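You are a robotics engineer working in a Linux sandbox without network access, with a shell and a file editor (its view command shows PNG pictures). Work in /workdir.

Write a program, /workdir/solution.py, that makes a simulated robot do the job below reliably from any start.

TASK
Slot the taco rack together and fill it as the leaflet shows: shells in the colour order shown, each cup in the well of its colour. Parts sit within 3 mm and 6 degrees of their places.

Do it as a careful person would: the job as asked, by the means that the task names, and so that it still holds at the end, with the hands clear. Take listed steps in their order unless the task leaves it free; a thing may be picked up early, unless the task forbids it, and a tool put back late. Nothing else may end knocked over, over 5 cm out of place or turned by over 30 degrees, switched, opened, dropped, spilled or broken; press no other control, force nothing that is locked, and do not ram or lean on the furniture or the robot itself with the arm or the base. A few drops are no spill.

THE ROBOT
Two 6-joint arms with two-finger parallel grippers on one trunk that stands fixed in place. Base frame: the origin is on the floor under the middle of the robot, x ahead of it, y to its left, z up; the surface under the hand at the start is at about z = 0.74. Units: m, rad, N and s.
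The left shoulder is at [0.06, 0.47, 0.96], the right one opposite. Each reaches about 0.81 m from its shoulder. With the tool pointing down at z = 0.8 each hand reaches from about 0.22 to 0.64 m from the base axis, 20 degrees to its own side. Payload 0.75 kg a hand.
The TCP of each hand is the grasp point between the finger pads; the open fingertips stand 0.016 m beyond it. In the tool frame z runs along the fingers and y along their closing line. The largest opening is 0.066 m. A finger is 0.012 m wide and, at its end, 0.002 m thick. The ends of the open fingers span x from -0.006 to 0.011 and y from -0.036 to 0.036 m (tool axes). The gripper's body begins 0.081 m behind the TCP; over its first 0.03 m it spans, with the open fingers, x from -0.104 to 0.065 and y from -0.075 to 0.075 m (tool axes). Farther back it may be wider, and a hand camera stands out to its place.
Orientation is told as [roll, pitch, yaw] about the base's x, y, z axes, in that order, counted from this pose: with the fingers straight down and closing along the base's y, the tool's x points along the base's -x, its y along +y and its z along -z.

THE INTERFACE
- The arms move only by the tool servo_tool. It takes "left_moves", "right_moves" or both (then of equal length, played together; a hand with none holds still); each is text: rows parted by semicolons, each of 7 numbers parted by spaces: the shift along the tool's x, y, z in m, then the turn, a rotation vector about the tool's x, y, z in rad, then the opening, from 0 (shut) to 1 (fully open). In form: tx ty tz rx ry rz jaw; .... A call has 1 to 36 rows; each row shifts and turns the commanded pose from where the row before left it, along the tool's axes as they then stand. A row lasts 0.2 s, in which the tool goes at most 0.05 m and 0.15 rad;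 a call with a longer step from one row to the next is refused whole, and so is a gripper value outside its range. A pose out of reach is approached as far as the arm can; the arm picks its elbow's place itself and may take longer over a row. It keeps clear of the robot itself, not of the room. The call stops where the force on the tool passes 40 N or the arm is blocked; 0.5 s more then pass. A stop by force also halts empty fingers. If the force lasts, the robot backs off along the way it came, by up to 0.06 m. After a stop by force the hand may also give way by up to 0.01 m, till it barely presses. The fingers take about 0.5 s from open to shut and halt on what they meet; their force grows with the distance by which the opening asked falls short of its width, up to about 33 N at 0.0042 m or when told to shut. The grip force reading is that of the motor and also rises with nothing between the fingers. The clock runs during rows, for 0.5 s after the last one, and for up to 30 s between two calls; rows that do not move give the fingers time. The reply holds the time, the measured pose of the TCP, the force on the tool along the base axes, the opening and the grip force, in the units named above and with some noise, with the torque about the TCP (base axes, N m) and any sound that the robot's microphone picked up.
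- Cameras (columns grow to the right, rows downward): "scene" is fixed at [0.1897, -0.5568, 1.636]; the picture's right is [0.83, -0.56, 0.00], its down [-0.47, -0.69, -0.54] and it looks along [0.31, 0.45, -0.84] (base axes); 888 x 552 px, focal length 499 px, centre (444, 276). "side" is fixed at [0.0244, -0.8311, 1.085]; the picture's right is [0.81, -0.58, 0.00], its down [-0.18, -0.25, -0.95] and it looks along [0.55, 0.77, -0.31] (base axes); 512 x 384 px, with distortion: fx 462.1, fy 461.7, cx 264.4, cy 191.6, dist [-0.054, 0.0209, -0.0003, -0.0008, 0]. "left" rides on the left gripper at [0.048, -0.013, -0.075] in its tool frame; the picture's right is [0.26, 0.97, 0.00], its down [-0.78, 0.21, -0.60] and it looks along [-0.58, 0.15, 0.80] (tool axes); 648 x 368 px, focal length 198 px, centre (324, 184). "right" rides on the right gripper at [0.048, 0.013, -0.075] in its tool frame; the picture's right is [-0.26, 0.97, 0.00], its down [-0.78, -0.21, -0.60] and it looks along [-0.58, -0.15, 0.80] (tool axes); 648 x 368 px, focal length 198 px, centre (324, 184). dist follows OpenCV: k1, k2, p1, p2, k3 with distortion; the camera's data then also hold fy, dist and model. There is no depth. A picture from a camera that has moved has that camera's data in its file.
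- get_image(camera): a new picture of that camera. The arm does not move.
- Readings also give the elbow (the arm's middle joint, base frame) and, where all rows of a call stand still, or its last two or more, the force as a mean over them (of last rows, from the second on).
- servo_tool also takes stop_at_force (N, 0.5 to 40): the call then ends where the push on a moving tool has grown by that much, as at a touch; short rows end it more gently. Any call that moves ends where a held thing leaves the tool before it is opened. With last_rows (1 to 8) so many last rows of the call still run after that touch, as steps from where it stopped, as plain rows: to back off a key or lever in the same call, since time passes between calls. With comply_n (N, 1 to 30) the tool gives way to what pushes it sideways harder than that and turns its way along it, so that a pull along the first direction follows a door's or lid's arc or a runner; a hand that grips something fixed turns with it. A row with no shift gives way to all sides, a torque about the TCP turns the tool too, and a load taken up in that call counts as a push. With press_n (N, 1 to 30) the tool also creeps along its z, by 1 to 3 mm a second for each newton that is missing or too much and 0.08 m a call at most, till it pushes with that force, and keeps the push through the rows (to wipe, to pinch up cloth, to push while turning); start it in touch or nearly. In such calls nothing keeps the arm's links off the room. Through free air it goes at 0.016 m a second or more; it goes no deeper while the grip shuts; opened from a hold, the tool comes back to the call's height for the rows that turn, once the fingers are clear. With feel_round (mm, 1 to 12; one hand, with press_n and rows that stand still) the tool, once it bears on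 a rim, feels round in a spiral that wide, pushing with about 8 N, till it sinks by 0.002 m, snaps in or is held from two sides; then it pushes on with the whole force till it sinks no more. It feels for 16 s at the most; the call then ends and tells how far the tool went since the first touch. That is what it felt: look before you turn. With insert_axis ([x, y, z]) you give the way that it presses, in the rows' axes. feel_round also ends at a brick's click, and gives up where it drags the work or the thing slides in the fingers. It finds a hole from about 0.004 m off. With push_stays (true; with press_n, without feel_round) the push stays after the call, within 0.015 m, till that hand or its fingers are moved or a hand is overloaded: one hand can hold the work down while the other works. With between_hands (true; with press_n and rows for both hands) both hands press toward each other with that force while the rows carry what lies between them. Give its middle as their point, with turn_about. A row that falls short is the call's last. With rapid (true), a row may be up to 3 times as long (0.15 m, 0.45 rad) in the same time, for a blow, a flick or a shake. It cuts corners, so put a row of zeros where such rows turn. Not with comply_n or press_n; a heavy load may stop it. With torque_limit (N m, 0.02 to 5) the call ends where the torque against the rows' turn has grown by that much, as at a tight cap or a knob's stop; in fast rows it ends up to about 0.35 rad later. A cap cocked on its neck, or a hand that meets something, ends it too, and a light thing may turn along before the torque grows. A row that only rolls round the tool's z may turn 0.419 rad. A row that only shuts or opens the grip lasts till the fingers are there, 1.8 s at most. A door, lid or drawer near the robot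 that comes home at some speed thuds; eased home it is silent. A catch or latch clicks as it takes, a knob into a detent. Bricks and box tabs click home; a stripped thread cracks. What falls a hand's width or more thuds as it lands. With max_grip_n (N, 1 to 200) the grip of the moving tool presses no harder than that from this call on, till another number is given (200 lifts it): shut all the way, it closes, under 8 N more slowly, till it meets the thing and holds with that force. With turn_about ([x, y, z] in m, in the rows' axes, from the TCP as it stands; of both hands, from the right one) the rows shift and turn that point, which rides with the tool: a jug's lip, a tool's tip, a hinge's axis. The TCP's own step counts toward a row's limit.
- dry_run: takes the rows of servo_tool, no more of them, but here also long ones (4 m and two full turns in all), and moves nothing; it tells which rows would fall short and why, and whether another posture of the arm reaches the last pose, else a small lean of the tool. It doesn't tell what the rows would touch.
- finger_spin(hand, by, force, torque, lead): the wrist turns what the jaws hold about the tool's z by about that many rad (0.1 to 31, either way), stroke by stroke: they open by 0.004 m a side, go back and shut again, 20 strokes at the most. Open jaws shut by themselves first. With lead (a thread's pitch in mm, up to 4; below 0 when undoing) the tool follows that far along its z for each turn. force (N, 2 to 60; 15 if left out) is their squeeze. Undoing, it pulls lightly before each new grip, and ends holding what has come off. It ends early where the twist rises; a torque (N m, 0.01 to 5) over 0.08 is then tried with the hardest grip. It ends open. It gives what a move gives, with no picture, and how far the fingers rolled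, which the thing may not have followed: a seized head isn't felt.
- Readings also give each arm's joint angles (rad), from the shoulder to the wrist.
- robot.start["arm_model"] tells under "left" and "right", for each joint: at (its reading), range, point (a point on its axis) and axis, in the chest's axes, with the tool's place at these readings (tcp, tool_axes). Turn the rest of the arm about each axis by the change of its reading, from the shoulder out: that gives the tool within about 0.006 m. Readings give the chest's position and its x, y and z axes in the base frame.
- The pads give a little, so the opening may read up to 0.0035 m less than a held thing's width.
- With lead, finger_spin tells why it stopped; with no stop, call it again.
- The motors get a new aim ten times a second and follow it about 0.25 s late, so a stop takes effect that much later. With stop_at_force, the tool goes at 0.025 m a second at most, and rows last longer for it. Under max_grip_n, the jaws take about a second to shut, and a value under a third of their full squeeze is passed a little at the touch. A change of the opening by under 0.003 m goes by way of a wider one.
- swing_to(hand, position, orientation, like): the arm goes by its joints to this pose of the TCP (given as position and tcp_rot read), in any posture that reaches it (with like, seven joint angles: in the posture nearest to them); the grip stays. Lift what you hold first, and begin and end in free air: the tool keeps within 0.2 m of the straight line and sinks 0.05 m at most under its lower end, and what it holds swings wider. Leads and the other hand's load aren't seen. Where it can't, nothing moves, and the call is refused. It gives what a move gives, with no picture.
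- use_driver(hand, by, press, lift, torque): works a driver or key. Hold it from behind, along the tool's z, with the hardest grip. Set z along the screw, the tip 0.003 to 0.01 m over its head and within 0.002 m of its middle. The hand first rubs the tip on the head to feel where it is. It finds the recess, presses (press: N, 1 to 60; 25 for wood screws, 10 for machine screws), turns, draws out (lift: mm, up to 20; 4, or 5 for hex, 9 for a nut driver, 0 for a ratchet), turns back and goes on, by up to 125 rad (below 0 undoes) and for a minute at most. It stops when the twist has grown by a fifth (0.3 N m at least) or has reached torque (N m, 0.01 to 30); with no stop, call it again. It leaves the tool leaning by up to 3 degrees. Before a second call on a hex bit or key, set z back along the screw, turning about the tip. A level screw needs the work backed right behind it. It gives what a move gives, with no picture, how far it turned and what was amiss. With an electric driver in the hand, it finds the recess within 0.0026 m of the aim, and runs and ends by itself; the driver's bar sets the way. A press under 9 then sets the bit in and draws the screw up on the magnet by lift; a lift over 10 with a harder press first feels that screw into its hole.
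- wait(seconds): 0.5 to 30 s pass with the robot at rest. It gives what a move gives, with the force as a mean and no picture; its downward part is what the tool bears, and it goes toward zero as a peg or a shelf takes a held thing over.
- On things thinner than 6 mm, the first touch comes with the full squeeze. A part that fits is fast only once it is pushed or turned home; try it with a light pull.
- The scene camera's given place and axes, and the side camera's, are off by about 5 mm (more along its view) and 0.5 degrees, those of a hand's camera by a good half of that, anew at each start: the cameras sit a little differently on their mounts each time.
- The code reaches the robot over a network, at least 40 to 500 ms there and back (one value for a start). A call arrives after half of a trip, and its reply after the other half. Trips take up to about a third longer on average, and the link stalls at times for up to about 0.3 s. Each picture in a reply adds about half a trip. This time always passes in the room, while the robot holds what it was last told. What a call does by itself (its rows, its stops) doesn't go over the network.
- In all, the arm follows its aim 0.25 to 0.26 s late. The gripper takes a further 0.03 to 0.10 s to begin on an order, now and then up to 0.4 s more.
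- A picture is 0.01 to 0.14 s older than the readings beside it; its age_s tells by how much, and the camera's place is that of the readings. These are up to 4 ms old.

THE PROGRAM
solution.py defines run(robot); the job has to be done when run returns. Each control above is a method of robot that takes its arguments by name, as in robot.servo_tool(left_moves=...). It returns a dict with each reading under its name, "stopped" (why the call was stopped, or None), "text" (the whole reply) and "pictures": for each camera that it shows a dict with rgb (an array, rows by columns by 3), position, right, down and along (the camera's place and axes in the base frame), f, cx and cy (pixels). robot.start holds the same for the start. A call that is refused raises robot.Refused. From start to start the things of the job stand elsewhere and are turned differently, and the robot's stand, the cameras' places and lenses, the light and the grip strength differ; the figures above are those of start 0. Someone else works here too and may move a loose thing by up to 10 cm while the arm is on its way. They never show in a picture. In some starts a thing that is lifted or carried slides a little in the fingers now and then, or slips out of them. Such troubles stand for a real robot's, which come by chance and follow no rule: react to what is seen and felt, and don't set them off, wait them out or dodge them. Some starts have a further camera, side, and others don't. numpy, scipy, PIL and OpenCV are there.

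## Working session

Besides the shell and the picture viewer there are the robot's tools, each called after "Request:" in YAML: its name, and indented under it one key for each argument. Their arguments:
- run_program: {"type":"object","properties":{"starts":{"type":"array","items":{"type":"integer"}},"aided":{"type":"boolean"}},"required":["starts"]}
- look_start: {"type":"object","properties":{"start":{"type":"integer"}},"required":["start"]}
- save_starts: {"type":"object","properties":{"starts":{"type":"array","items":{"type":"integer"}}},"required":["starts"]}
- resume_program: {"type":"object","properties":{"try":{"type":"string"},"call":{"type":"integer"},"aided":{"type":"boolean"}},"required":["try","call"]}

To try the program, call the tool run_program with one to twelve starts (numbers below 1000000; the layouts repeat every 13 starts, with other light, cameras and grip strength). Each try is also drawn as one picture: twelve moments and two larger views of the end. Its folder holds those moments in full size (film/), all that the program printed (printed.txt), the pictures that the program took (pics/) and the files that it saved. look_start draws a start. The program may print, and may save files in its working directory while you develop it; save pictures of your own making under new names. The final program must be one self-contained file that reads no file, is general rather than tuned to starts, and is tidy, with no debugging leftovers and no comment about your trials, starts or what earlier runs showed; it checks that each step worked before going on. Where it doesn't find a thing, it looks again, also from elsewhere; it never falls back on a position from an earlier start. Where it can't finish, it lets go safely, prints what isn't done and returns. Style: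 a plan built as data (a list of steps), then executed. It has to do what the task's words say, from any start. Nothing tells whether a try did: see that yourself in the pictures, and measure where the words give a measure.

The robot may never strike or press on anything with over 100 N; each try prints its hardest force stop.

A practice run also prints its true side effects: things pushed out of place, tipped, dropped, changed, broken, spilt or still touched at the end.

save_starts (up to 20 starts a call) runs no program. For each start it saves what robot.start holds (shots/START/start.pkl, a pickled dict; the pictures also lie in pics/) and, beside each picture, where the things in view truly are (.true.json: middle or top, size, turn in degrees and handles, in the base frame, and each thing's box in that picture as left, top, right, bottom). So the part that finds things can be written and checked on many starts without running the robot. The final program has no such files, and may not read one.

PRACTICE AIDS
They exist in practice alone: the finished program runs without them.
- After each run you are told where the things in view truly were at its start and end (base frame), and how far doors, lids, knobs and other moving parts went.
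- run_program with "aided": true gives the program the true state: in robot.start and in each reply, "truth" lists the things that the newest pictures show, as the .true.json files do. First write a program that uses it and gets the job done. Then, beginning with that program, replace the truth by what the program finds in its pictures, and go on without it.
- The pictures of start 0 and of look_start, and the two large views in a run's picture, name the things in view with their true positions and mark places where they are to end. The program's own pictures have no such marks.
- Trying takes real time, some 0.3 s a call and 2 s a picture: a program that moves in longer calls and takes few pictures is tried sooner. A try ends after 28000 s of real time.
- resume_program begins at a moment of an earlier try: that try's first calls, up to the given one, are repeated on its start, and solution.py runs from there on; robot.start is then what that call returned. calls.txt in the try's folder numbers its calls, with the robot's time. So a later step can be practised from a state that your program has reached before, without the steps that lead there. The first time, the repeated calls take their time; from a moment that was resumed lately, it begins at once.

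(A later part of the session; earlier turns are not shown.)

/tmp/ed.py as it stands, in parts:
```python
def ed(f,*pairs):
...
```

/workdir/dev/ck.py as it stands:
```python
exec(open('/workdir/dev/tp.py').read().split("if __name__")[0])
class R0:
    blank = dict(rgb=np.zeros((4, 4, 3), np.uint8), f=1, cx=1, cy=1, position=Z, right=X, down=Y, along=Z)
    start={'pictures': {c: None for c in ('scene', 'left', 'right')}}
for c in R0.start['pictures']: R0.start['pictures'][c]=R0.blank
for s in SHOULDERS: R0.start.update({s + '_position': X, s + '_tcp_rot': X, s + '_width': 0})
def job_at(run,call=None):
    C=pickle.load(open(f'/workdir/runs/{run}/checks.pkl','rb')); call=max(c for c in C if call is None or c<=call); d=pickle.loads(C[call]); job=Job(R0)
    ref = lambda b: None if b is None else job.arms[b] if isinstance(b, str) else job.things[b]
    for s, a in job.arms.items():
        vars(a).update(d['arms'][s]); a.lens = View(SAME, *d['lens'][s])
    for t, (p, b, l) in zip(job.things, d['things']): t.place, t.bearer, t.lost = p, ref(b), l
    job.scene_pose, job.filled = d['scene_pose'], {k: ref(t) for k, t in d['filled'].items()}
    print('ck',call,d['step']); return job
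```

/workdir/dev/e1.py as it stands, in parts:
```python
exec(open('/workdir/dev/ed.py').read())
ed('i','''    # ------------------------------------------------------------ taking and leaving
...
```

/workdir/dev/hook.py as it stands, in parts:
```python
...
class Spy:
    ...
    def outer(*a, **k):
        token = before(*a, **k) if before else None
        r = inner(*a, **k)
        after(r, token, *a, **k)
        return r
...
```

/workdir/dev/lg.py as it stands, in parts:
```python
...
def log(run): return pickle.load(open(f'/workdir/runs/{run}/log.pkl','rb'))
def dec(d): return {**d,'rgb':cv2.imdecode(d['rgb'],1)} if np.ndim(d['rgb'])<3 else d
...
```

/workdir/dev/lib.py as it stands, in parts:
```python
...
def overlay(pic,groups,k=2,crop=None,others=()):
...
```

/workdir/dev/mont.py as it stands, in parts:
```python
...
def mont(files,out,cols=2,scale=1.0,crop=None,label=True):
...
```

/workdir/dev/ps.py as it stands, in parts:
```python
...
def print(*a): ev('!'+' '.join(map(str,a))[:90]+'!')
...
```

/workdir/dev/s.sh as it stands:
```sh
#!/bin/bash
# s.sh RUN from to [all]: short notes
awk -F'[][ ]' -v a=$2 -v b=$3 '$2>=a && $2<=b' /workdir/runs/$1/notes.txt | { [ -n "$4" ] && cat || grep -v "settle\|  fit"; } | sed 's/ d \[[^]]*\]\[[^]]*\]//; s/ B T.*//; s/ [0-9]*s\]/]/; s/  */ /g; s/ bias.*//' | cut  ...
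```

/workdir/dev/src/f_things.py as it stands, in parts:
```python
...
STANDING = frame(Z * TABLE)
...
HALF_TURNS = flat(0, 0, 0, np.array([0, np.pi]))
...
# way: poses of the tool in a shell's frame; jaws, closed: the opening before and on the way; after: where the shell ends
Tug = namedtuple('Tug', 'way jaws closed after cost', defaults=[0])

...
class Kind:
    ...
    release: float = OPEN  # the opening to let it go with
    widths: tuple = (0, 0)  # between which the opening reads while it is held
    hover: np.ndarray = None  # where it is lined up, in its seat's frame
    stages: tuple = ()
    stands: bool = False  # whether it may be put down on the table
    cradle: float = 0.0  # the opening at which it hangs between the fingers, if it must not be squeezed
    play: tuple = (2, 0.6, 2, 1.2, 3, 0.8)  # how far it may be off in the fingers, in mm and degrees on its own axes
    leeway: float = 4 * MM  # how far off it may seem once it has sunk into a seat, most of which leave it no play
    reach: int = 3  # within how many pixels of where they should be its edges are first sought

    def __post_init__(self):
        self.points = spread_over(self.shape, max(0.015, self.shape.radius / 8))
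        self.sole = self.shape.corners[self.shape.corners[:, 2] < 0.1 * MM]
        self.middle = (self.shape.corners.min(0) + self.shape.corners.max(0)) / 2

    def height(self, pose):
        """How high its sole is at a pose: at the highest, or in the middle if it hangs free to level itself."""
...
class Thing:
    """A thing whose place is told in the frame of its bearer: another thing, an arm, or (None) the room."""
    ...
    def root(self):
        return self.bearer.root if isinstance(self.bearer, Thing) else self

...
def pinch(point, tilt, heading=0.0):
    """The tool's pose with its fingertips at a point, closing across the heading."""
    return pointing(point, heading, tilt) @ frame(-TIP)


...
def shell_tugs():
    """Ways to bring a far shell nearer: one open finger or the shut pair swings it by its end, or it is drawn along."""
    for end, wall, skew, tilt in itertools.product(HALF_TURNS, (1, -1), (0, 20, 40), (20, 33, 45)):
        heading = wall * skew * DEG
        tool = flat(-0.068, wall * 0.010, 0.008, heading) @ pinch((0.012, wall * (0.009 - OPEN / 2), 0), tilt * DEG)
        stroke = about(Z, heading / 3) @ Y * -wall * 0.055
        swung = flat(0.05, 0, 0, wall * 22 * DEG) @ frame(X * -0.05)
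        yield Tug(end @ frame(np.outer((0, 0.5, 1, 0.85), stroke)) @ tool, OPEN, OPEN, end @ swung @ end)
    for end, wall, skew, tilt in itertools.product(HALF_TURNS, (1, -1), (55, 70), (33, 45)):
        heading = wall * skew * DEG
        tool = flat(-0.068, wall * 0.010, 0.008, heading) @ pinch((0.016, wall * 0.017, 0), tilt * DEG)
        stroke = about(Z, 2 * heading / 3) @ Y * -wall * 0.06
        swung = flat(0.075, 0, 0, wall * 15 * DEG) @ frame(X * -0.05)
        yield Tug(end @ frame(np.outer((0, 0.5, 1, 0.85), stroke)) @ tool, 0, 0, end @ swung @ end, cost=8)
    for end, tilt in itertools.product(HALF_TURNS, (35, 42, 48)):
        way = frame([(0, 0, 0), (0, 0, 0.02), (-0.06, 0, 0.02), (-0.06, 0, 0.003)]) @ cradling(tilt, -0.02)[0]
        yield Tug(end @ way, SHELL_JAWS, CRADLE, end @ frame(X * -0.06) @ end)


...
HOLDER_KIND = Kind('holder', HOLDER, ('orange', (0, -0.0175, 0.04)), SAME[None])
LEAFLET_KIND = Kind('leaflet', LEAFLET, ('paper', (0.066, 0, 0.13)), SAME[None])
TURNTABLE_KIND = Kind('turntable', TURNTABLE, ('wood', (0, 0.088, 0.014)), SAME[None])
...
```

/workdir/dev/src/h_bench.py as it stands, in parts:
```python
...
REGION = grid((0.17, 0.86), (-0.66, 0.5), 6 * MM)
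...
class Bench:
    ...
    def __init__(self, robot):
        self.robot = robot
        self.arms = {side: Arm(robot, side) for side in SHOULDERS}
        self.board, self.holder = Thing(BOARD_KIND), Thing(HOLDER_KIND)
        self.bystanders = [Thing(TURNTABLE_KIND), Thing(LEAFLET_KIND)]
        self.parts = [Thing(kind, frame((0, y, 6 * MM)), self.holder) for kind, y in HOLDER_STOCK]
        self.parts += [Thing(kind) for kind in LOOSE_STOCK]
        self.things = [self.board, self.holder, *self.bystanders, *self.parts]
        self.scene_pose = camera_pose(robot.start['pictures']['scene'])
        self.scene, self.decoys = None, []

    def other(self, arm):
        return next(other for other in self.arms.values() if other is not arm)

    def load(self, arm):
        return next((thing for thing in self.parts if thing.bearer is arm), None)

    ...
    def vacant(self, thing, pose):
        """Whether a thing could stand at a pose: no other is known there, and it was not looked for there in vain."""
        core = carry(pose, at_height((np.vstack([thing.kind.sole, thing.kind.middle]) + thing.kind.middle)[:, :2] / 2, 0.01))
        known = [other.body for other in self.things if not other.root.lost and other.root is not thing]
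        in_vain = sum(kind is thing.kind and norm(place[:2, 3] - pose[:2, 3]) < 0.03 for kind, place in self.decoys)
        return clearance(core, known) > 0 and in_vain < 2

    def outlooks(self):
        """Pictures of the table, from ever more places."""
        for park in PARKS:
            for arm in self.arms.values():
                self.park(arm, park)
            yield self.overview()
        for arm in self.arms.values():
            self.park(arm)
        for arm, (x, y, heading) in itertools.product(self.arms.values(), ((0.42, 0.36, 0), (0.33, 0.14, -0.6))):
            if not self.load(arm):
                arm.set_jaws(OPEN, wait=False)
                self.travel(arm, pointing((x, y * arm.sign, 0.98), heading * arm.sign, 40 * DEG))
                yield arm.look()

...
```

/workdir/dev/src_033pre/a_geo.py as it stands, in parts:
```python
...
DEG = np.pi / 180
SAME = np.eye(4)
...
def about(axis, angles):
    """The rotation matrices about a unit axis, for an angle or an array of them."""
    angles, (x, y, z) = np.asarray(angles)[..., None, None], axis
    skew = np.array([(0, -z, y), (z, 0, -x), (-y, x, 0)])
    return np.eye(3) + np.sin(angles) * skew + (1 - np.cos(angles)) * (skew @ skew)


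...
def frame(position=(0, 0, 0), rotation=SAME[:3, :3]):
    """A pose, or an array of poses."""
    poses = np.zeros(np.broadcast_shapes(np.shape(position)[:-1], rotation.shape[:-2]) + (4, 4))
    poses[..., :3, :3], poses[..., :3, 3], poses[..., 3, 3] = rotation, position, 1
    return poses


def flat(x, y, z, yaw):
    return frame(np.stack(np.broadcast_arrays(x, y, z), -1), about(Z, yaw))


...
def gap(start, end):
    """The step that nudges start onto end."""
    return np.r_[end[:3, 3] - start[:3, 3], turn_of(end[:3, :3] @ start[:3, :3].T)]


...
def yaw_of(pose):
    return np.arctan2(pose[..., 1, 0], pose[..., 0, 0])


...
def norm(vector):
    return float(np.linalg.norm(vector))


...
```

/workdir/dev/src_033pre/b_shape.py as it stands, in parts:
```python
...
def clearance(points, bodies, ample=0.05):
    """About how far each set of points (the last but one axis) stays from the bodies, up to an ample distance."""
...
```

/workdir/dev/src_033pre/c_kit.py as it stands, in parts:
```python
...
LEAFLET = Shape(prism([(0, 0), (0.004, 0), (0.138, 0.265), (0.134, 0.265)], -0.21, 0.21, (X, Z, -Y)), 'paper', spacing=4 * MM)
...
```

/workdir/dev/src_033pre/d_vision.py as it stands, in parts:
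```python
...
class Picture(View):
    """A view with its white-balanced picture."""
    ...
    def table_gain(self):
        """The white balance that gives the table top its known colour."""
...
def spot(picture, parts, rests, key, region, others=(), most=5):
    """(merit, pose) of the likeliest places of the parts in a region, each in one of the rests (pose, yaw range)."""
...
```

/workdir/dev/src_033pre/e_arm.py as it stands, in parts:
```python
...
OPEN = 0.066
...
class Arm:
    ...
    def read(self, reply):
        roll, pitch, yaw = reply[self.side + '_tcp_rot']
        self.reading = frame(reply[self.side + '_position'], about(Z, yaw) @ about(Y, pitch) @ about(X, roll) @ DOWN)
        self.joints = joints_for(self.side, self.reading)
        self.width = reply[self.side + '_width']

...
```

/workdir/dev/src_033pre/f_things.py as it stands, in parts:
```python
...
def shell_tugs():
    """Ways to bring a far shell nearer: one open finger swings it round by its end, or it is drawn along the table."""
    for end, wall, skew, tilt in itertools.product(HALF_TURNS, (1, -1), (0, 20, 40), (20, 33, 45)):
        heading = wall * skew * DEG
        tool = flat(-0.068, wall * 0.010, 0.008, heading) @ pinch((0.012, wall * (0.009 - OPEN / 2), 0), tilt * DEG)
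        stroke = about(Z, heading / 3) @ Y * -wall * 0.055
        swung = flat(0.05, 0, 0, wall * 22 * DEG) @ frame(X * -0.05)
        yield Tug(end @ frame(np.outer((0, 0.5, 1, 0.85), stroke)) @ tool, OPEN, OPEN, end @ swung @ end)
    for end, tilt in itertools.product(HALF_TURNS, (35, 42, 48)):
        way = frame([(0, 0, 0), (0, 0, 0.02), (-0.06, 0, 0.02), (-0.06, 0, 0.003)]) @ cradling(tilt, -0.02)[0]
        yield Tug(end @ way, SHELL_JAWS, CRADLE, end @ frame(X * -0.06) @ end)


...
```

View /workdir/shots/6/pics/000_scene.png

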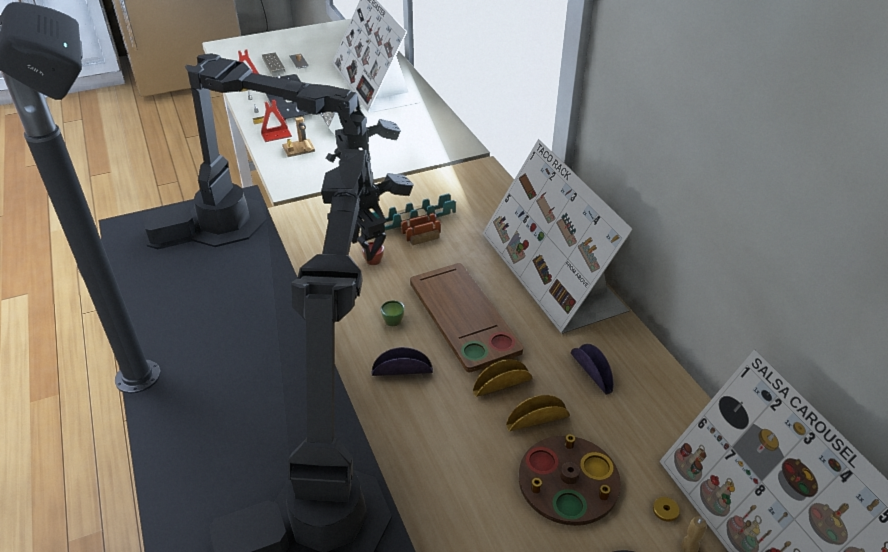

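```bash
cd /workdir/dev; export OMP_NUM_THREADS=1 OPENBLAS_NUM_THREADS=1; for r in /workdir/runs/032_start* /workdir/runs/031_start*; do n=${r##*start}; echo "$n L$((n%13)) $(grep -h 'cand leaflet\|cand turntable' $r/notes.txt | head -4 | sed 's/T?//g; s/T\[[^]]*\] y[-0-9]* t[0-9]*//g; s/\[[0-9]* [0-9]*s\]//; s/cand //' | tr -s ' ' | tr '\n' ';' | cut -c1-230)"; done; python - <<'E'
import json
for n in range(13):
    d=json.load(open(f'/workdir/shots/{n}/pics/000_scene.true.json'))
    d=d if isinstance(d,list) else d.get('things',d)
    print(n,[(t['name'],[round(x,2) for x in t['centre']]) for t in d if t['name'] not in ('taco shell','cross foot','notched rail','salsa cup','guacamole cup','taco board','slotted holder')])
E
```

```text
143 L0  turntable 0.70 [ 52 -61] | 0.32 [60 -5] | 0.25 [61 3] ; leaflet 0.53 [72 2] | 0.52 [70 -1] | 0.36 [28 48] ; turntable 0.75 [ 52 -62] | 0.36 [61 3] | 0.31 [57 4] ; leaflet 0.52 [70 -2] | 0.41 [73 3] | 0.36 [27 46] ;
144 L1  turntable 0.52 [ 52 -65] | 0.45 [64 -3] | 0.39 [ 60 -18] ; leaflet 0.57 [72 -6] | 0.29 [59 4] | 0.24 [58 25] ; turntable 0.53 [ 52 -66] | 0.44 [65 -4] | 0.37 [ 65 -13] ; leaflet 0.56 [73 -8] | 0.40 [ 73 -18] | 0.30 [60 2] ;
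146 L3  turntable 0.67 [ 51 -62] | 0.36 [61 3] | 0.25 [57 3] ; leaflet 0.57 [70 -4] | 0.43 [73 -3] | 0.38 [78 1] ; turntable 0.68 [ 53 -61] | 0.43 [ 48 -68] | 0.25 [59 4] ; leaflet 0.56 [72 -3] | 0.46 [72 0] | 0.40 [75 -2] ;
147 L4  turntable 0.52 [ 57 -13] | 0.51 [ 53 -60] | 0.41 [ 60 -13] ; leaflet 0.54 [73 -3] | 0.37 [ 73 -14] | 0.33 [60 7] ; turntable 0.52 [ 51 -61] | 0.45 [ 57 -14] | 0.38 [62 2] ; leaflet 0.60 [73 -5] | 0.38 [ 72 -16] | 0.33 [60 6] ;
148 L5  turntable 0.50 [ 52 -65] | 0.42 [54 -1] | 0.28 [ 58 -15] ; leaflet 0.57 [69 -8] | 0.40 [70 2] | 0.36 [ 68 -18] ; turntable 0.48 [ 52 -65] | 0.41 [54 0] | 0.34 [57 -9] ; leaflet 0.59 [70 -8] | 0.39 [ 69 -13] | 0.38 [ 69 -17] ;
149 L6  turntable 0.34 [54 8] ; leaflet 0.53 [ 68 -66] | 0.49 [71 6] | 0.46 [ 71 -62] ; turntable 0.39 [54 -3] | 0.38 [54 -9] | 0.30 [ 50 -51] ; turntable 0.36 [49 7] | 0.32 [54 8] ;
150 L7  turntable 0.54 [ 51 -59] | 0.34 [36 0] | 0.34 [45 1] ; leaflet 0.50 [67 2] | 0.36 [63 3] | 0.26 [56 12] ; turntable 0.51 [ 52 -60] | 0.36 [35 -1] | 0.22 [ 46 -67] ; leaflet 0.59 [67 2] | 0.36 [ 66 -69] | 0.26 [56 12] ;
151 L8  turntable 0.53 [ 52 -66] | 0.36 [ 59 -18] | 0.29 [ 46 -74] ; leaflet 0.50 [71 -4] | 0.42 [ 67 -12] | 0.37 [ 68 -66] ; turntable 0.53 [ 52 -64] | 0.26 [ 46 -71] | 0.25 [ 60 -11] ; leaflet 0.49 [70 -4] | 0.38 [64 -8] | 0.36 [ 69 -6
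152 L9  turntable 0.45 [ 52 -59] | 0.38 [55 2] ; leaflet 0.50 [71 -1] | 0.46 [ 72 -69] | 0.41 [15 44] ; turntable 0.38 [ 53 -60] | 0.37 [56 2] ; leaflet 0.51 [72 0] | 0.45 [ 73 -68] | 0.40 [15 45] ;
153 L10  turntable 0.52 [ 51 -60] | 0.39 [57 3] | 0.32 [ 56 -13] ; leaflet 0.51 [71 2] | 0.45 [ 71 -69] | 0.43 [ 66 -68] ; turntable 0.40 [57 3] | 0.32 [ 52 -60] | 0.28 [57 -7] ; leaflet 0.52 [71 2] | 0.47 [ 72 -69] | 0.46 [ 67 -68] ;
155 L12  turntable 0.62 [ 53 -62] | 0.21 [ 50 -61] ; leaflet 0.53 [72 -4] | 0.48 [65 -9] | 0.44 [71 -6] ; turntable 0.61 [ 52 -62] | 0.20 [61 -8] ; leaflet 0.52 [71 -4] | 0.46 [74 -3] | 0.44 [ 63 -10] ;
156 L0  turntable 0.53 [ 52 -61] | 0.40 [60 4] | 0.37 [56 5] ; leaflet 0.57 [70 1] | 0.47 [64 -1] | 0.27 [56 -8] ; turntable 0.55 [ 52 -62] | 0.35 [61 3] | 0.30 [57 4] ; leaflet 0.58 [70 -1] | 0.48 [65 -2] | 0.30 [57 -9] ;
143 L0 
144 L1 
145 L2  turntable 0.78 [ 58 -68] | 0.51 [ 61 -70] | 0.29 [67 -3] ; leaflet 0.57 [77 -6] | 0.55 [ 72 -11] | 0.50 [ 70 -14] ; turntable 0.77 [ 57 -67] | 0.54 [ 60 -70] | 0.32 [66 -2] ; leaflet 0.54 [76 -6] | 0.52 [79 -5] | 0.48 [ 70 -12] ;
146 L3 
147 L4 
148 L5 
149 L6 
150 L7 
151 L8 
152 L9 
153 L10 
154 L11  turntable 0.47 [57 12] | 0.30 [ 59 -53] | 0.25 [64 2] ; leaflet 0.52 [78 8] | 0.48 [78 6] | 0.44 [ 75 -67] ; turntable 0.56 [ 57 -46] ; leaflet 0.53 [75 13] | 0.50 [ 76 -67] | 0.39 [ 70 -61] ;
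0 []
1 []
2 [('crank', [0.43, 0.72, 0.8]), ('crank holder', [0.41, 0.74, 0.79]), ('roaster upright', [0.36, 0.86, 0.8]), ('mesh drum', [0.57, 0.81, 0.79])]
3 [('carousel foot', [0.51, -0.86, 0.78]), ('turntable', [0.53, -0.61, 0.76]), ('salsa pot', [0.45, -1.0, 0.77])]
4 []
5 []
6 []
7 []
8 []
9 []
10 []
11 []
12 []grep: /workdir/runs/031_start143/notes.txt: No such file or directory
grep: /workdir/runs/031_start144/notes.txt: No such file or directory
grep: /workdir/runs/031_start146/notes.txt: No such file or directory
grep: /workdir/runs/031_start147/notes.txt: No such file or directory
grep: /workdir/runs/031_start148/notes.txt: No such file or directory
grep: /workdir/runs/031_start149/notes.txt: No such file or directory
grep: /workdir/runs/031_start150/notes.txt: No such file or directory
grep: /workdir/runs/031_start151/notes.txt: No such file or directory
grep: /workdir/runs/031_start152/notes.txt: No such file or directory
grep: /workdir/runs/031_start153/notes.txt: No such file or directory
```

```bash
cd /workdir/dev; export OMP_NUM_THREADS=1 OPENBLAS_NUM_THREADS=1; python - <<'E'
import json,numpy as np
for L in range(13):
  o=[]
  for n in range(L,33,13):
    d=json.load(open(f'/workdir/shots/{n}/pics/000_scene.true.json'))
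    d=d if isinstance(d,list) else d.get('things',d)
    s=[t for t in d if t['name']=='taco shell']
    f=lambda t:min(np.hypot(t['centre'][0]-.06,t['centre'][1]-y) for y in(.47,-.47))
    t=max(s,key=f); o.append('(%.3f,%.3f,%.0f r%.3f)'%(*t['centre'][:2],t['yaw']+90,f(t)))
  print(L,*o)
E
grep -H "\] tug" /workdir/runs/0{25,31,32}_start*/notes.txt | sed 's/.*runs.//; s/.notes.txt//' | cut -c1-110; cat /tmp/ps_a.txt
```

```text
0 (0.740,-0.412,156 r0.682) (0.740,-0.412,156 r0.682) (0.740,-0.412,156 r0.682)
1 (0.678,-0.427,177 r0.619) (0.678,-0.427,177 r0.619) (0.678,-0.427,177 r0.619)
2 (0.700,-0.462,24 r0.640) (0.700,-0.462,24 r0.640) (0.700,-0.462,24 r0.640)
3 (0.789,-0.425,225 r0.730) (0.789,-0.425,225 r0.730) (0.789,-0.425,225 r0.730)
4 (0.645,-0.378,-18 r0.592) (0.645,-0.378,-18 r0.592) (0.645,-0.378,-18 r0.592)
5 (0.728,-0.364,-6 r0.676) (0.728,-0.364,-6 r0.676) (0.728,-0.364,-6 r0.676)
6 (0.714,-0.289,93 r0.679) (0.714,-0.289,93 r0.679) (0.714,-0.289,93 r0.679)
7 (0.673,-0.290,177 r0.639) (0.673,-0.290,177 r0.639)
8 (0.669,-0.351,177 r0.621) (0.669,-0.351,177 r0.621)
9 (0.702,-0.399,23 r0.646) (0.702,-0.399,23 r0.646)
10 (0.684,-0.307,179 r0.645) (0.684,-0.307,179 r0.645)
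11 (0.630,-0.158,-8 r0.650) (0.630,-0.158,-8 r0.650)
12 (0.655,-0.338,138 r0.609) (0.655,-0.338,138 r0.609)
025_start130:[548 1134s] tug purple shell right [ 71.1 -29.9] 147.76 tilt 33.00
025_start133:[399 806s] tug yellow shell right [ 79.3 -40.1] 46.82 tilt 45.00
025_start133:[412 841s] tug yellow shell right [ 78.1 -38.4] 25.95 tilt 33.00
025_start136:[244 530s] tug yellow shell right [ 51.7 -24.7] 178.13 tilt 20.00
025_start136:[254 554s] tug yellow shell right [ 53.4 -22.5] 158.81 tilt 20.00
025_start136:[264 575s] tug yellow shell right [ 55.  -20.6] 137.78 tilt 20.00
025_start136:[274 595s] tug yellow shell right [ 53.6 -22.9] 158.98 tilt 20.00
025_start136:[285 618s] tug yellow shell right [ 55.3 -20.9] 137.68 tilt 20.00
025_start136:[296 641s] tug yellow shell right [ 54.2 -22.9] 157.84 tilt 20.00
025_start136:[308 665s] tug yellow shell right [ 53.5 -25.5] 178.29 tilt 20.00
025_start136:[318 686s] tug yellow shell right [ 55.5 -23.6] 160.67 tilt 20.00
025_start136:[331 713s] tug yellow shell right [ 54.  -36.5] 173.23 tilt 20.00
025_start136:[342 736s] tug yellow shell right [ 56.7 -21.2] 138.11 tilt 20.00
025_start136:[353 758s] tug yellow shell right [ 55.4 -23.5] 159.08 tilt 20.00
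025_start136:[363 778s] tug yellow shell right [ 54.8 -26.2] -179.23 tilt 20.00
025_start136:[373 798s] tug yellow shell right [ 56.4 -24.1] 163.26 tilt 20.00
025_start136:[384 821s] tug yellow shell right [ 57.5 -21.7] 140.33 tilt 20.00
025_start136:[395 842s] tug yellow shell right [ 56.8 -23.8] 160.34 tilt 20.00
025_start136:[405 862s] tug yellow shell right [ 56.2 -26.3] 179.81 tilt 20.00
025_start136:[417 885s] tug yellow shell right [ 56.9 -24. ] 158.96 tilt 20.00
025_start136:[428 907s] tug yellow shell right [ 56.7 -26.7] -179.08 tilt 20.00
025_start136:[439 929s] tug yellow shell right [ 57.8 -24.4] 162.45 tilt 20.00
025_start136:[449 949s] tug yellow shell right [ 59.  -21.9] 140.25 tilt 20.00
025_start136:[459 969s] tug yellow shell right [ 57.8 -24.1] 160.47 tilt 20.00
025_start136:[469 990s] tug yellow shell right [ 59.1 -21.6] 139.13 tilt 20.00
025_start136:[480 1013s] tug yellow shell right [ 55.9 -34.4] 155.41 tilt 20.00
025_start136:[490 1034s] tug yellow shell right [ 55.2 -36.9] 175.23 tilt 20.00
025_start136:[502 1058s] tug yellow shell right [ 58.2 -23.8] 159.25 tilt 20.00
025_start136:[513 1081s] tug yellow shell right [ 57.6 -26.4] 178.65 tilt 20.00
025_start136:[524 1104s] tug yellow shell right [ 58.5 -24.1] 157.40 tilt 20.00
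025_start136:[534 1125s] tug yellow shell right [ 58.  -26.7] 178.38 tilt 20.00
025_start136:[545 1147s] tug yellow shell right [ 58.8 -24.1] 157.02 tilt 20.00
025_start136:[555 1168s] tug yellow shell right [ 58.2 -26.7] 176.93 tilt 20.00
025_start136:[566 1191s] tug yellow shell right [ 59.1 -24.2] 155.78 tilt 20.00
025_start136:[577 1213s] tug yellow shell right [ 58.5 -26.7] 175.68 tilt 20.00
025_start136:[589 1238s] tug yellow shell right [ 59.3 -24.3] 155.14 tilt 20.00
025_start136:[600 1260s] tug yellow shell right [ 58.7 -26.8] 175.74 tilt 20.00
025_start136:[613 1287s] tug yellow shell right [ 59.5 -24.5] 155.37 tilt 33.00
025_start136:[623 1308s] tug yellow shell right [ 59.  -26.9] 175.16 tilt 20.00
025_start136:[633 1329s] tug yellow shell right [ 60.  -24.6] 154.15 tilt 33.00
025_start136:[645 1354s] tug yellow shell right [ 59.4 -26.8] 173.60 tilt 20.00
025_start136:[657 1379s] tug yellow shell right [ 60.4 -24.4] 152.06 tilt 33.00
025_start136:[669 1403s] tug yellow shell right [ 59.7 -26.8] 172.24 tilt 20.00
025_start136:[684 1434s] tug yellow shell right [ 57.  -34.8] 155.52 tilt 20.00
025_start136:[696 1458s] tug yellow shell right [ 56.3 -37.3] 176.94 tilt 20.00
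025_start136:[707 1480s] tug yellow shell right [ 60.9 -24.5] 150.73 tilt 20.00
025_start136:[719 1504s] tug yellow shell right [ 60.  -26.8] 170.73 tilt 20.00
025_start136:[730 1526s] tug yellow shell right [ 61.2 -24.5] 149.36 tilt 20.00
025_start136:[740 1546s] tug yellow shell right [ 60.4 -26.9] 169.62 tilt 20.00
025_start136:[750 1566s] tug yellow shell right [ 61.1 -24.2] 147.12 tilt 20.00
025_start136:[760 1586s] tug yellow shell right [ 60.2 -26.5] 167.26 tilt 20.00
032_start143:[343 652s] tug yellow shell right [ 73.9 -41.8] 156.56 tilt 35.00 draw
032_start143:[465 857s] tug purple shell right [ 71.  -30.2] 147.37 tilt 33.00 
032_start148:[273 554s] tug yellow shell right [ 68.7 -52.1] 86.68 tilt 33.00 
032_start148:[284 582s] tug yellow shell right [ 69.  -52.1] 86.46 tilt 33.00 
032_start148:[292 597s] tug yellow shell right [ 68.9 -52.1] 86.45 tilt 33.00 
032_start148:[304 616s] tug yellow shell right [ 67.2 -50.7] 70.26 tilt 20.00 
032_start148:[419 793s] tug purple shell right [ 72.8 -36.2] 173.35 tilt 35.00 draw
032_start151:[303 629s] tug yellow shell right [ 66.5 -52.7] 96.01 tilt 20.00 
032_start156:[293 608s] tug yellow shell right [ 73.7 -41.6] 156.94 tilt 35.00 draw
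032_start156:[453 884s] tug purple shell right [ 71. -30.] 147.53 tilt 33.00 
0 0 OK trouble 0 lift 5 tug 2 haul 2 worst 5 maxleave 2.0 8s
1 1 OK trouble 0 lift 6 tug 0 haul 2 worst 2 maxleave 0.0 8s
2 2 OK trouble 0 lift 5 tug 0 haul 2 worst 5 maxleave 3.0 10s
3 3 OK trouble 0 lift 6 tug 2 haul 2 worst 9 maxleave 0.0 10s
4 4 OK trouble 0 lift 6 tug 0 haul 2 worst 3 maxleave 1.0 9s
5 5 OK trouble 0 lift 5 tug 2 haul 2 worst 7 maxleave 2.0 9s
6 6 OK trouble 0 lift 6 tug 2 haul 2 worst 5 maxleave 6.0 9s
peak MB 158
```

```bash
cd /workdir/dev; export OMP_NUM_THREADS=1 OPENBLAS_NUM_THREADS=1; ./s.sh 032_start148 272 316 all | cut -c1-170; cat hq.py; python hq.py 032_start148 277 284 right
```

```text
[273] meas yellow shell 2 sup 0.93 seat [2.1 0.3 0.6][-0.6 -0.1 -0.3] T[1 1 0] y-0 t0
[273] meas yellow shell 2 sup 0.92 seat [1.9 0.2 0. ][-0.2 0. -0.6] T[ 1 1 -1] y-1 t0
[273] SITS a yellow shell in bay 1 True
[273] STEP set in a yellow shell in bay 3
[273] tug yellow shell right [ 68.7 -52.1] 86.68 tilt 33.00 
[276] fit r yellow shell merit 0.87 sup 0.92 131 [ 4.2 -0.4 0.3][ 0. -0. -0.4] T[ 3 -3 0] y0 t0
[278] fit r yellow shell merit 0.85 sup 0.88 161 [-1.5 0.3 0. ][ 0. -0. 0.2] T[ 3 -2 0] y0 t0
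[281] settle r 3 [-0.5 0.8 -0.3][0.1 0.3 0. ]
[283] PRINT set in a yellow shell in bay 3: the fingers met something on the way to the yellow shell
[284] RECOVERED
[284] tug yellow shell right [ 69. -52.1] 86.46 tilt 33.00 
[286] fit r yellow shell merit 0.86 sup 0.91 126 [0.6 0.1 0.2][ 0. -0. -0.] T[ 3 -2 0] y0 t0
[288] fit r yellow shell merit 0.85 sup 0.89 171 [-1.5 -0.2 -0.1][-0. 0. 0.] T[ 3 -1 -1] y0 t0
[289] settle r 1 [ 0.8 -0.3 1.3][ 0.1 -0.3 -0.2]
[291] PRINT set in a yellow shell in bay 3: the fingers met something on the way to the yellow shell
[292] RECOVERED
[292] tug yellow shell right [ 68.9 -52.1] 86.45 tilt 33.00 
[294] fit r yellow shell merit 0.83 sup 0.86 125 [ 0.8 -0.3 0.1][ 0. -0. -0.1] T[ 3 -2 0] y0 t0
[296] fit r yellow shell merit 0.86 sup 0.89 173 [-0.1 0.3 0.1][-0. -0. 0.1] T[ 3 -2 0] y0 t0
[297] settle r 1 [ 0. -0.6 1.6][-0.1 -0.1 -0. ]
[304] fit r yellow shell merit 0.85 sup 0.91 164 [ 0.9 9.9 -0. ][-0. 0. 5.8] T[ 2 -1 -1] y0 t0
[304] tug yellow shell right [ 67.2 -50.7] 70.26 tilt 20.00 
[306] fit r yellow shell merit 0.86 sup 0.92 119 [-0.1 0.1 0.1][ 0. -0. 0.1] T[2 0 0] y0 t0
[308] fit r yellow shell merit 0.84 sup 0.88 143 [0.5 0.3 0.2][ 0. -0. -0.4] T[ 2 -1 0] y-0 t0
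[311] settle r 3 [ 1.5 -0.2 -0.5][-0.2 -0.3 -0.2]
"""hand's read position per call"""
exec(open('/workdir/dev/lg.py').read())
run=sys.argv[1]; L=log(run); lo,hi=map(int,sys.argv[2:4]); side=sys.argv[4]
C=pickle.load(open(f'/workdir/runs/{run}/checks.pkl','rb')); d=pickle.loads(C[max(k for k in C if k<=lo)]); off=d['arms'][side]['offsets']
for i in range(lo,hi):
    n,k,r=L[i]
    if n=='servo_tool' and side+'_moves' in k:
        ro,p,y=r[side+'_tcp_rot']; j=joints_for(side,frame(r[side+'_position'],about(Z,y)@about(Y,p)@about(X,ro)@DOWN))+off; T=tool_at(side,j)
        print(i,'tip',(carry(T,TIP)*1e3).round(1),'w %.1f'%(r[side+'_width']*1e3),'F',r[side+'_force'],len(k[side+'_moves'].split(';')),'stretch %.3f'%norm(wrist_of(side,T)),j.round(2),r['stopped'] or '')
277 tip [ 686.1 -565.3  811.6] w 66.0 F [-7.3, 2.7, 0.2] 4 stretch 0.577 [-0.32  1.01  0.82  0.58  1.12 -1.33] 
279 tip [ 685.1 -565.2  809.2] w 66.0 F [-3.7, 1.1, 1.4] 7 stretch 0.577 [-0.31  1.01  0.82  0.58  1.12 -1.33] 
280 tip [ 684.1 -562.2  810.7] w 66.0 F [-6.4, 1.4, 0.9] 7 stretch 0.575 [-0.31  1.    0.84  0.58  1.11 -1.34] 
281 tip [ 686.  -563.7  812.7] w 66.0 F [-6.0, 2.1, 0.6] 7 stretch 0.577 [-0.31  1.01  0.82  0.58  1.12 -1.33] 
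282 tip [ 688.7 -563.2  752.8] w 66.0 F [-6.3, 1.5, 1.3] 13 stretch 0.577 [-0.31  1.11  0.82  0.62  1.02 -1.4 ] 
283 tip [ 688.5 -562.8  816.4] w 66.0 F [0.8, 0.4, -2.8] 5 stretch 0.578 [-0.31  1.01  0.81  0.58  1.12 -1.33] 
```

```bash
cd /workdir/dev; export OMP_NUM_THREADS=1 OPENBLAS_NUM_THREADS=1; cat > /tmp/e.py <<'E'
exec(open('/workdir/dev/ed.py').read())
ed('f', ('''    """Ways to bring a far shell nearer''', "    for end, tilt in itertools.product(HALF_TURNS, (35, 42, 48)):"),
'''    """Ways to bring a far shell nearer: one open finger swings it round by its end, or it is drawn along the table."""
    bites = {0: 0.012, 20: 0.012, 40: 0.012, 55: 0.008}  # for each skew, how far the finger goes past the shell's end
    for end, wall, skew, tilt in itertools.product(HALF_TURNS, (1, -1), bites, (20, 33, 40, 46)):
        heading = wall * skew * DEG
        tool = flat(-0.068, wall * 0.010, 0.008, heading) @ pinch((bites[skew], wall * (0.009 - OPEN / 2), 0), tilt * DEG)
        entry, stroke = about(Z, heading) @ X * -0.016, about(Z, 0.4 * heading) @ Y * -wall * 0.055
        swung = flat(0.05, 0, 0, wall * (22 - skew / 8) * DEG) @ frame(X * (skew / 4000 - 0.05))
        way = frame([entry, *np.outer((0, 0.5, 1, 0.85), stroke)]) @ tool
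        yield Tug(end @ way, OPEN, OPEN, end @ swung @ end, cost=(skew / 35) ** 2)
''', "'way jaws closed after cost', defaults=[0])", "'way jaws closed after cost')",
"end @ frame(X * -0.06) @ end)", "end @ frame(X * -0.06) @ end, cost=0)")
ed('h', "[Thing(TURNTABLE_KIND), Thing(LEAFLET_KIND)]", "[Thing(kind) for kind in (TURNTABLE_KIND, LEAFLET_KIND, LEAFLET_KIND)]",
("""        known = [other.body for other in self.things if not other.root.lost and other.root is not thing]
        in_vain""", "    def outlooks"),
"""        known = [other for other in self.things if not other.root.lost and other.root is not thing]
        doubles = [other for other in known if other.kind is thing.kind and norm(gap(other.pose, pose)[:3]) < thing.kind.spacing]
        in_vain = sum(kind is thing.kind and norm(gap(place, pose)[:2]) < 0.03 for kind, place in self.decoys)
        return clearance(core, [other.body for other in known]) > 0 and not doubles and in_vain < 2

""")
ed('f', "    reach: int = 3", "    spacing: float = 0.0  # how far apart two of them stand at the least\n    reach: int = 3",
"('paper', (0.066, 0, 0.13)), SAME[None])", "('paper', (0.066, 0, 0.13)), SAME[None], spacing=0.3)")
E
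python /tmp/e.py; grep -n "def spot" -B32 -A3 src/d_vision.py | head -60; cat tp.py | head -30
```

```text
317-    tone = np.max([picture.tone(name) for shape, _ in parts for name in set(shape.tone) - {'dark'}], axis=0)
318-    nearer = [body for body in others if picture.range_to(body[1]) < picture.range_to(pose) and body[0] is not BOARD]
319-    plain = [(shape, pose @ place) for shape, place in parts if not len(shape.tone)]
320-    shown = silhouette(picture, picture.blockers + nearer + plain) == 0
321-    rim = max(2, int(0.12 * np.sqrt(whole.sum())))
322-    around = cv2.dilate(whole, np.ones((2 * rim + 1,) * 2)) > whole
323-    inside = tone[shown & (whole > 0)]
324-    return float(inside.sum() / (len(inside) + tone[shown & around].sum() + 0.15 * whole.sum() + 1))
325-
326-
327-def rough_guesses(picture, parts, rest, period, key, region):
328-    """Scored poses of the parts in one rest, with their key point wherever the region shows its colour."""
329-    tone, point = key
330-    bare = View(picture.pose, picture.f, picture.centre, picture.size)
331-    seeds = at_height(region, carry(rest, point)[2])
332-    pixels = picture.project(seeds)
333-    seeds = seeds[(lookup(picture.tone(tone, 1.0), pixels) > 0.25) & picture.frames(pixels)]
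334-    cells = np.unique(np.floor(seeds / 0.1), axis=0, return_inverse=True)[1].ravel()
335-    for cell in set(cells):
336-        middle = seeds[cells == cell].mean(0)
337-        shifts = seeds[cells == cell] - middle
338-        reach = float(np.clip(np.round(4 * MM * picture.f / norm(middle - picture.pose[:3, 3])), 2, 7))
339-        for yaw in np.arange(*period, 0.012 / max(shape.radius for shape, _ in parts)):
340-            pose = flat(0, 0, 0, yaw) @ rest
341-            pose[:3, 3] += middle - carry(pose, point)
342-            marks = visible_marks(bare, parts, pose, pitch=2 * reach)
343-            if marks.outline.sum() >= 8:
344-                pixels = picture.project(carry(pose, marks.point) + shifts[:, None])
345-                scores = contrast(picture, marks, pixels, cast(picture, marks, pose)[1], reach).sum(1)
346-                yield scores.max() / (marks.outline.sum() + 5), frame(shifts[scores.argmax()]) @ pose
347-
348-
349:def spot(picture, parts, rests, key, region, others=(), most=5):
350-    """(merit, pose) of the likeliest places of the parts in a region, each in one of the rests (pose, yaw range)."""
351-    guesses = [guess for rest, period in rests for guess in rough_guesses(picture, parts, rest, period, key, region)]
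352-    found, tried = [], []
exec(open('/workdir/dev/lib.py').read())
Ls=pickle.load(open('/workdir/dev/layouts.pkl','rb'))
def world(n):
    T=[]
    for t in Ls[n]:
        if not any(t['name']==u['name'] and norm(np.subtract(t['centre'],u['centre']))<.012 for u in T): T.append(t)
    g=lambda name:[level(tpose(t)) for t in T if t['name']==name]
    board=Thing(BOARD_KIND,g('taco board')[0]); H=g('slotted holder')[0]
    if carry(inverse(H),g('cross foot')[0][:3,3])[1]>0: H=H@HALF_TURNS[1]
    holder=Thing(HOLDER_KIND,H)
    parts=[Thing(k,frame((0,y,.006)),holder) for k,y in HOLDER_STOCK]
    sh=g('taco shell')
    parts+=[Thing(k,p) for k,p in zip([YELLOW_SHELL,PURPLE_SHELL]*2,sh)]+[Thing(RED_CUP,g('salsa cup')[0]),Thing(GREEN_CUP,g('guacamole cup')[0])]
    c=carry(board.pose,BOARD.corners); lf=Thing(LEAFLET_KIND,flat(c[:,0].max()+.02,board.pose[1,3],TABLE,0))
    return board,holder,lf,parts
def draw(things,ways=(),k=420):
    im=np.full((int(.75*k),int(1.15*k),3),255,np.uint8)
    P=lambda p:np.int32(np.c_[(.52-p[:,1])*k,(.87-p[:,0])*k])
    cv2.line(im,*map(tuple,P(np.array([[.17,.5],[.17,-.6]]))),(0,0,0))
    for w,c in ways: cv2.polylines(im,[P(carry(w,at_height(oblong(.34,.146),0)))],True,c,1); cv2.circle(im,tuple(P(carry(w,[[.1285,0,0]]))[0]),3,c,-1)
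    for t,c in things: cv2.polylines(im,[cv2.convexHull(P(carry(t.pose,t.kind.shape.corners)))],True,c,1)
    return im
if __name__=='__main__':
    ims=[]
    for n in map(int,sys.argv[1:]):
        board,holder,lf,parts=world(n); t0=time.time()
        h=plan_haul(board,SEATS,parts,[holder,lf],0)
        if h is None: print(n,'stay',building_effort(board.pose[None],SEATS,parts)); ims.append(draw([(t,(0,0,0)) for t in parts+[board,holder,lf]])); continue
        e=h.way[-1]
        print(n,'cost %.1f effort %.1f'%(h.cost,building_effort(e[None],SEATS,parts)[0]),e[:2,3],round(yaw_of(e)/DEG),h.side,h.pinch[1],h.steps,[t.kind.name for t in h.in_the_way],'%.1fs'%(time.time()-t0))
```

```bash
cd /workdir/dev; export OMP_NUM_THREADS=1 OPENBLAS_NUM_THREADS=1; cat lg.py | head -30; cat lib.py | head -20; sed -n 52,57p src/c_kit.py
```

```text
exec(open('/workdir/dev/lib.py').read())
def log(run): return pickle.load(open(f'/workdir/runs/{run}/log.pkl','rb'))
def dec(d): return {**d,'rgb':cv2.imdecode(d['rgb'],1)} if np.ndim(d['rgb'])<3 else d
NAMED = {'f1': FINGERS[1], 'f-1': FINGERS[-1], 'palm': PALM, 'wrist': WRIST, 'link': LINK, 'trunk': TRUNK[0]}
KINDS={k.name:k for k in globals().copy().values() if isinstance(k,Kind)}
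def views(run): return pickle.load(open(f'/workdir/runs/{run}/views.pkl','rb'))
def vp(L,v): return Picture(dec(L[v['call']][2]['pictures'][v['camera']]),v['pose'],v['gain'],[(NAMED[k],p) for k,p in v['blockers']])
def vdraw(L,v,k=1.0,crop=None):
    p=vp(L,v); B=[(KINDS[n].shape,q) for n,q in v['things']]
    im=overlay(p,[([(B[v['thing']][0],I4)],B[v['thing']][1],(0,255,0)),([(BOARD,I4)],B[0][1],(255,0,255))],k,crop,B)
    cv2.putText(im,'%d %s %s'%(v['call'],v['camera'],v['tag']),(3,14),0,.5,(0,255,255),1); return im
def raw(L,c):
    (cam,d),=L[c][2]['pictures'].items(); im=dec(d)['rgb'][...,::-1].copy(); cv2.putText(im,'%d %s'%(c,cam),(3,14),0,.5,(0,255,255),1); return im
def zoom(L,v,size=(430,300),margin=1.25):
    p=vp(L,v); n,q=v['things'][v['thing']]; px=p.project(carry(q,KINDS[n].shape.corners)); px=np.clip(px,0,p.size); c=(px.min(0)+px.max(0))/2
    k=min(np.array(size)/(np.ptp(px,axis=0)*margin+20)); h=np.array(size)/k/2; c=np.clip(c,np.minimum(h,p.size/2),np.maximum(p.size-h,p.size/2)); lo=np.maximum(c-h,0); im=vdraw(L,v,k,(*lo,*(c+h)))
    out=np.zeros((size[1],size[0],3),np.uint8); im=im[:size[1],:size[0]]; out[:im.shape[0],:im.shape[1]]=im; return out
def sheet(run,calls,cols=3,**k):
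    L=log(run); V=views(run); mont([zoom(L,[v for v in V if v['call']==c][-1],**k) for c in calls],'/workdir/dev/v/a.png',cols)
import glob,pickle,sys,time,json
sys.path.insert(0,'/workdir/dev')
for _f in sorted(glob.glob('/workdir/dev/src/*.py')): exec(compile(open(_f).read(),_f,'exec'))
from mont import mont
np.set_printoptions(linewidth=220,suppress=True,precision=2)
from scipy.spatial.transform import Rotation as Rot
def rpy(a): return Rot.from_euler('xyz',a).as_matrix()@np.diag([-1.,1,-1])
def overlay(pic,groups,k=2,crop=None,others=()):
    im=(np.clip(pic.rgb[...,::-1],0,1)**0.8*255).astype(np.uint8)
    im=cv2.resize(im,None,fx=k,fy=k,interpolation=cv2.INTER_CUBIC)
    for parts,pose,col in groups:
        m=visible_marks(pic,parts,pose,others)
        if len(m.point)==0: continue
        px,n=cast(pic,m,pose)
        for p,o in zip(px,m.outline): cv2.circle(im,(int((p[0]*k-.5)*16),int((p[1]*k-.5)*16)),12 if o else 8,col if o else (255,255,0),-1,cv2.LINE_AA,4)
    if crop is not None: im=im[int(crop[1]*k):int(crop[3]*k),int(crop[0]*k):int(crop[2]*k)]
    return im
def mount_of(start,h):
    m=start['arm_model'][h]; u,_,v=np.linalg.svd(np.array(m['tool_axes']).T)
    return inverse(frame(start[h+'_position'],u@v))@camera_pose(start['pictures'][h])
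HOLDER = Shape(prism(oblong(0.080, 0.137), 0, 0.022))
TURNTABLE = Shape(prism(circle(0.097), 0, 0.014) + [face for centre in circle(0.08, count=8)
                                                    for face in prism(oblong(MM, MM, centre), 0.014, 0.038)],
                  lines=drawn(circle(0.097), 0.014, 'wood'))
LEAFLET = Shape(prism([(0, 0), (0.004, 0), (0.138, 0.265), (0.134, 0.265)], -0.21, 0.21, (X, Z, -Y)), 'paper', spacing=4 * MM)
```

```bash
cd /workdir/dev; export OMP_NUM_THREADS=1 OPENBLAS_NUM_THREADS=1; cat > lf.py <<'E'
exec(open('/workdir/dev/ck.py').read()); exec(open('/workdir/dev/lg.py').read().split('\n',1)[1])
def scene_of(run):
    L=log(run); C=pickle.load(open(f'/workdir/runs/{run}/checks.pkl','rb')); c=sorted(C)[1]
    d=pickle.loads(C[c]); i=[i for i,e in enumerate(L) if e[0]=='get_image' and e[1]['camera']=='scene' and i>c][0]
    data=dec(L[i][2]['pictures']['scene']); p=Picture(data,d['scene_pose']); return Picture(data,d['scene_pose'],p.table_gain())
if __name__=='__main__':
    ims=[]
    for n in sys.argv[1:]:
        p=scene_of('032_start'+n); t0=time.time()
        f=spot(p,[(LEAFLET,SAME)],[(STANDING,(-.5,.5))],LEAFLET_KIND.key,REGION,(),5)
        print(n,[('%.2f'%m,(q[:3,3]*100).round(),round(yaw_of(q)/DEG)) for m,q in f],time.time()-t0)
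        ims.append(overlay(p,[([(LEAFLET,SAME)],q,c) for (m,q),c in zip(f,[(0,255,0),(255,0,255),(0,0,255)])],1,(400,100,888,552)))
    mont(ims,'/workdir/dev/v/a.png',3)
E
python lf.py 149 148 151 152 153 156
```

```text
149 [('0.50', array([71.,  6., 74.]), 0), ('0.50', array([ 70., -67.,  74.]), 13), ('0.47', array([ 70., -64.,  74.]), 20), ('0.51', array([ 75., -68.,  74.]), 24), ('0.49', array([ 66., -61.,  74.]), 14)] 9.194367408752441
148 [('0.59', array([70., -8., 74.]), -5), ('0.38', array([ 69., -17.,  74.]), -5), ('0.41', array([ 69., -13.,  74.]), -5), ('0.41', array([70.,  3., 74.]), -5), ('0.36', array([ 78., -13.,  74.]), -6)] 6.053668975830078
151 [('0.50', array([70., -4., 74.]), 0), ('0.37', array([ 69., -66.,  74.]), 22), ('0.36', array([64., -8., 74.]), 18), ('0.39', array([ 70., -15.,  74.]), 0), ('0.53', array([70., -5., 74.]), 0)] 4.638798952102661
152 [('0.52', array([72., -0., 74.]), 0), ('0.41', array([15., 45., 74.]), 0), ('0.45', array([ 73., -68.,  74.]), 25), ('0.36', array([15., 35., 74.]), 0), ('0.40', array([ 70., -62.,  74.]), 25)] 5.227383136749268
153 [('0.51', array([71.,  2., 74.]), -3), ('0.47', array([ 72., -69.,  74.]), 29), ('0.46', array([ 67., -68.,  74.]), 17), ('0.41', array([ 68., -63.,  74.]), 29), ('0.38', array([70., -8., 74.]), -2)] 5.368300199508667
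156 [('0.57', array([70., -1., 74.]), -2), ('0.28', array([57., -9., 74.]), -3), ('0.42', array([65., -2., 74.]), -6), ('0.37', array([78.,  2., 74.]), 4), ('0.46', array([71., 10., 74.]), -2)] 6.209007978439331
```

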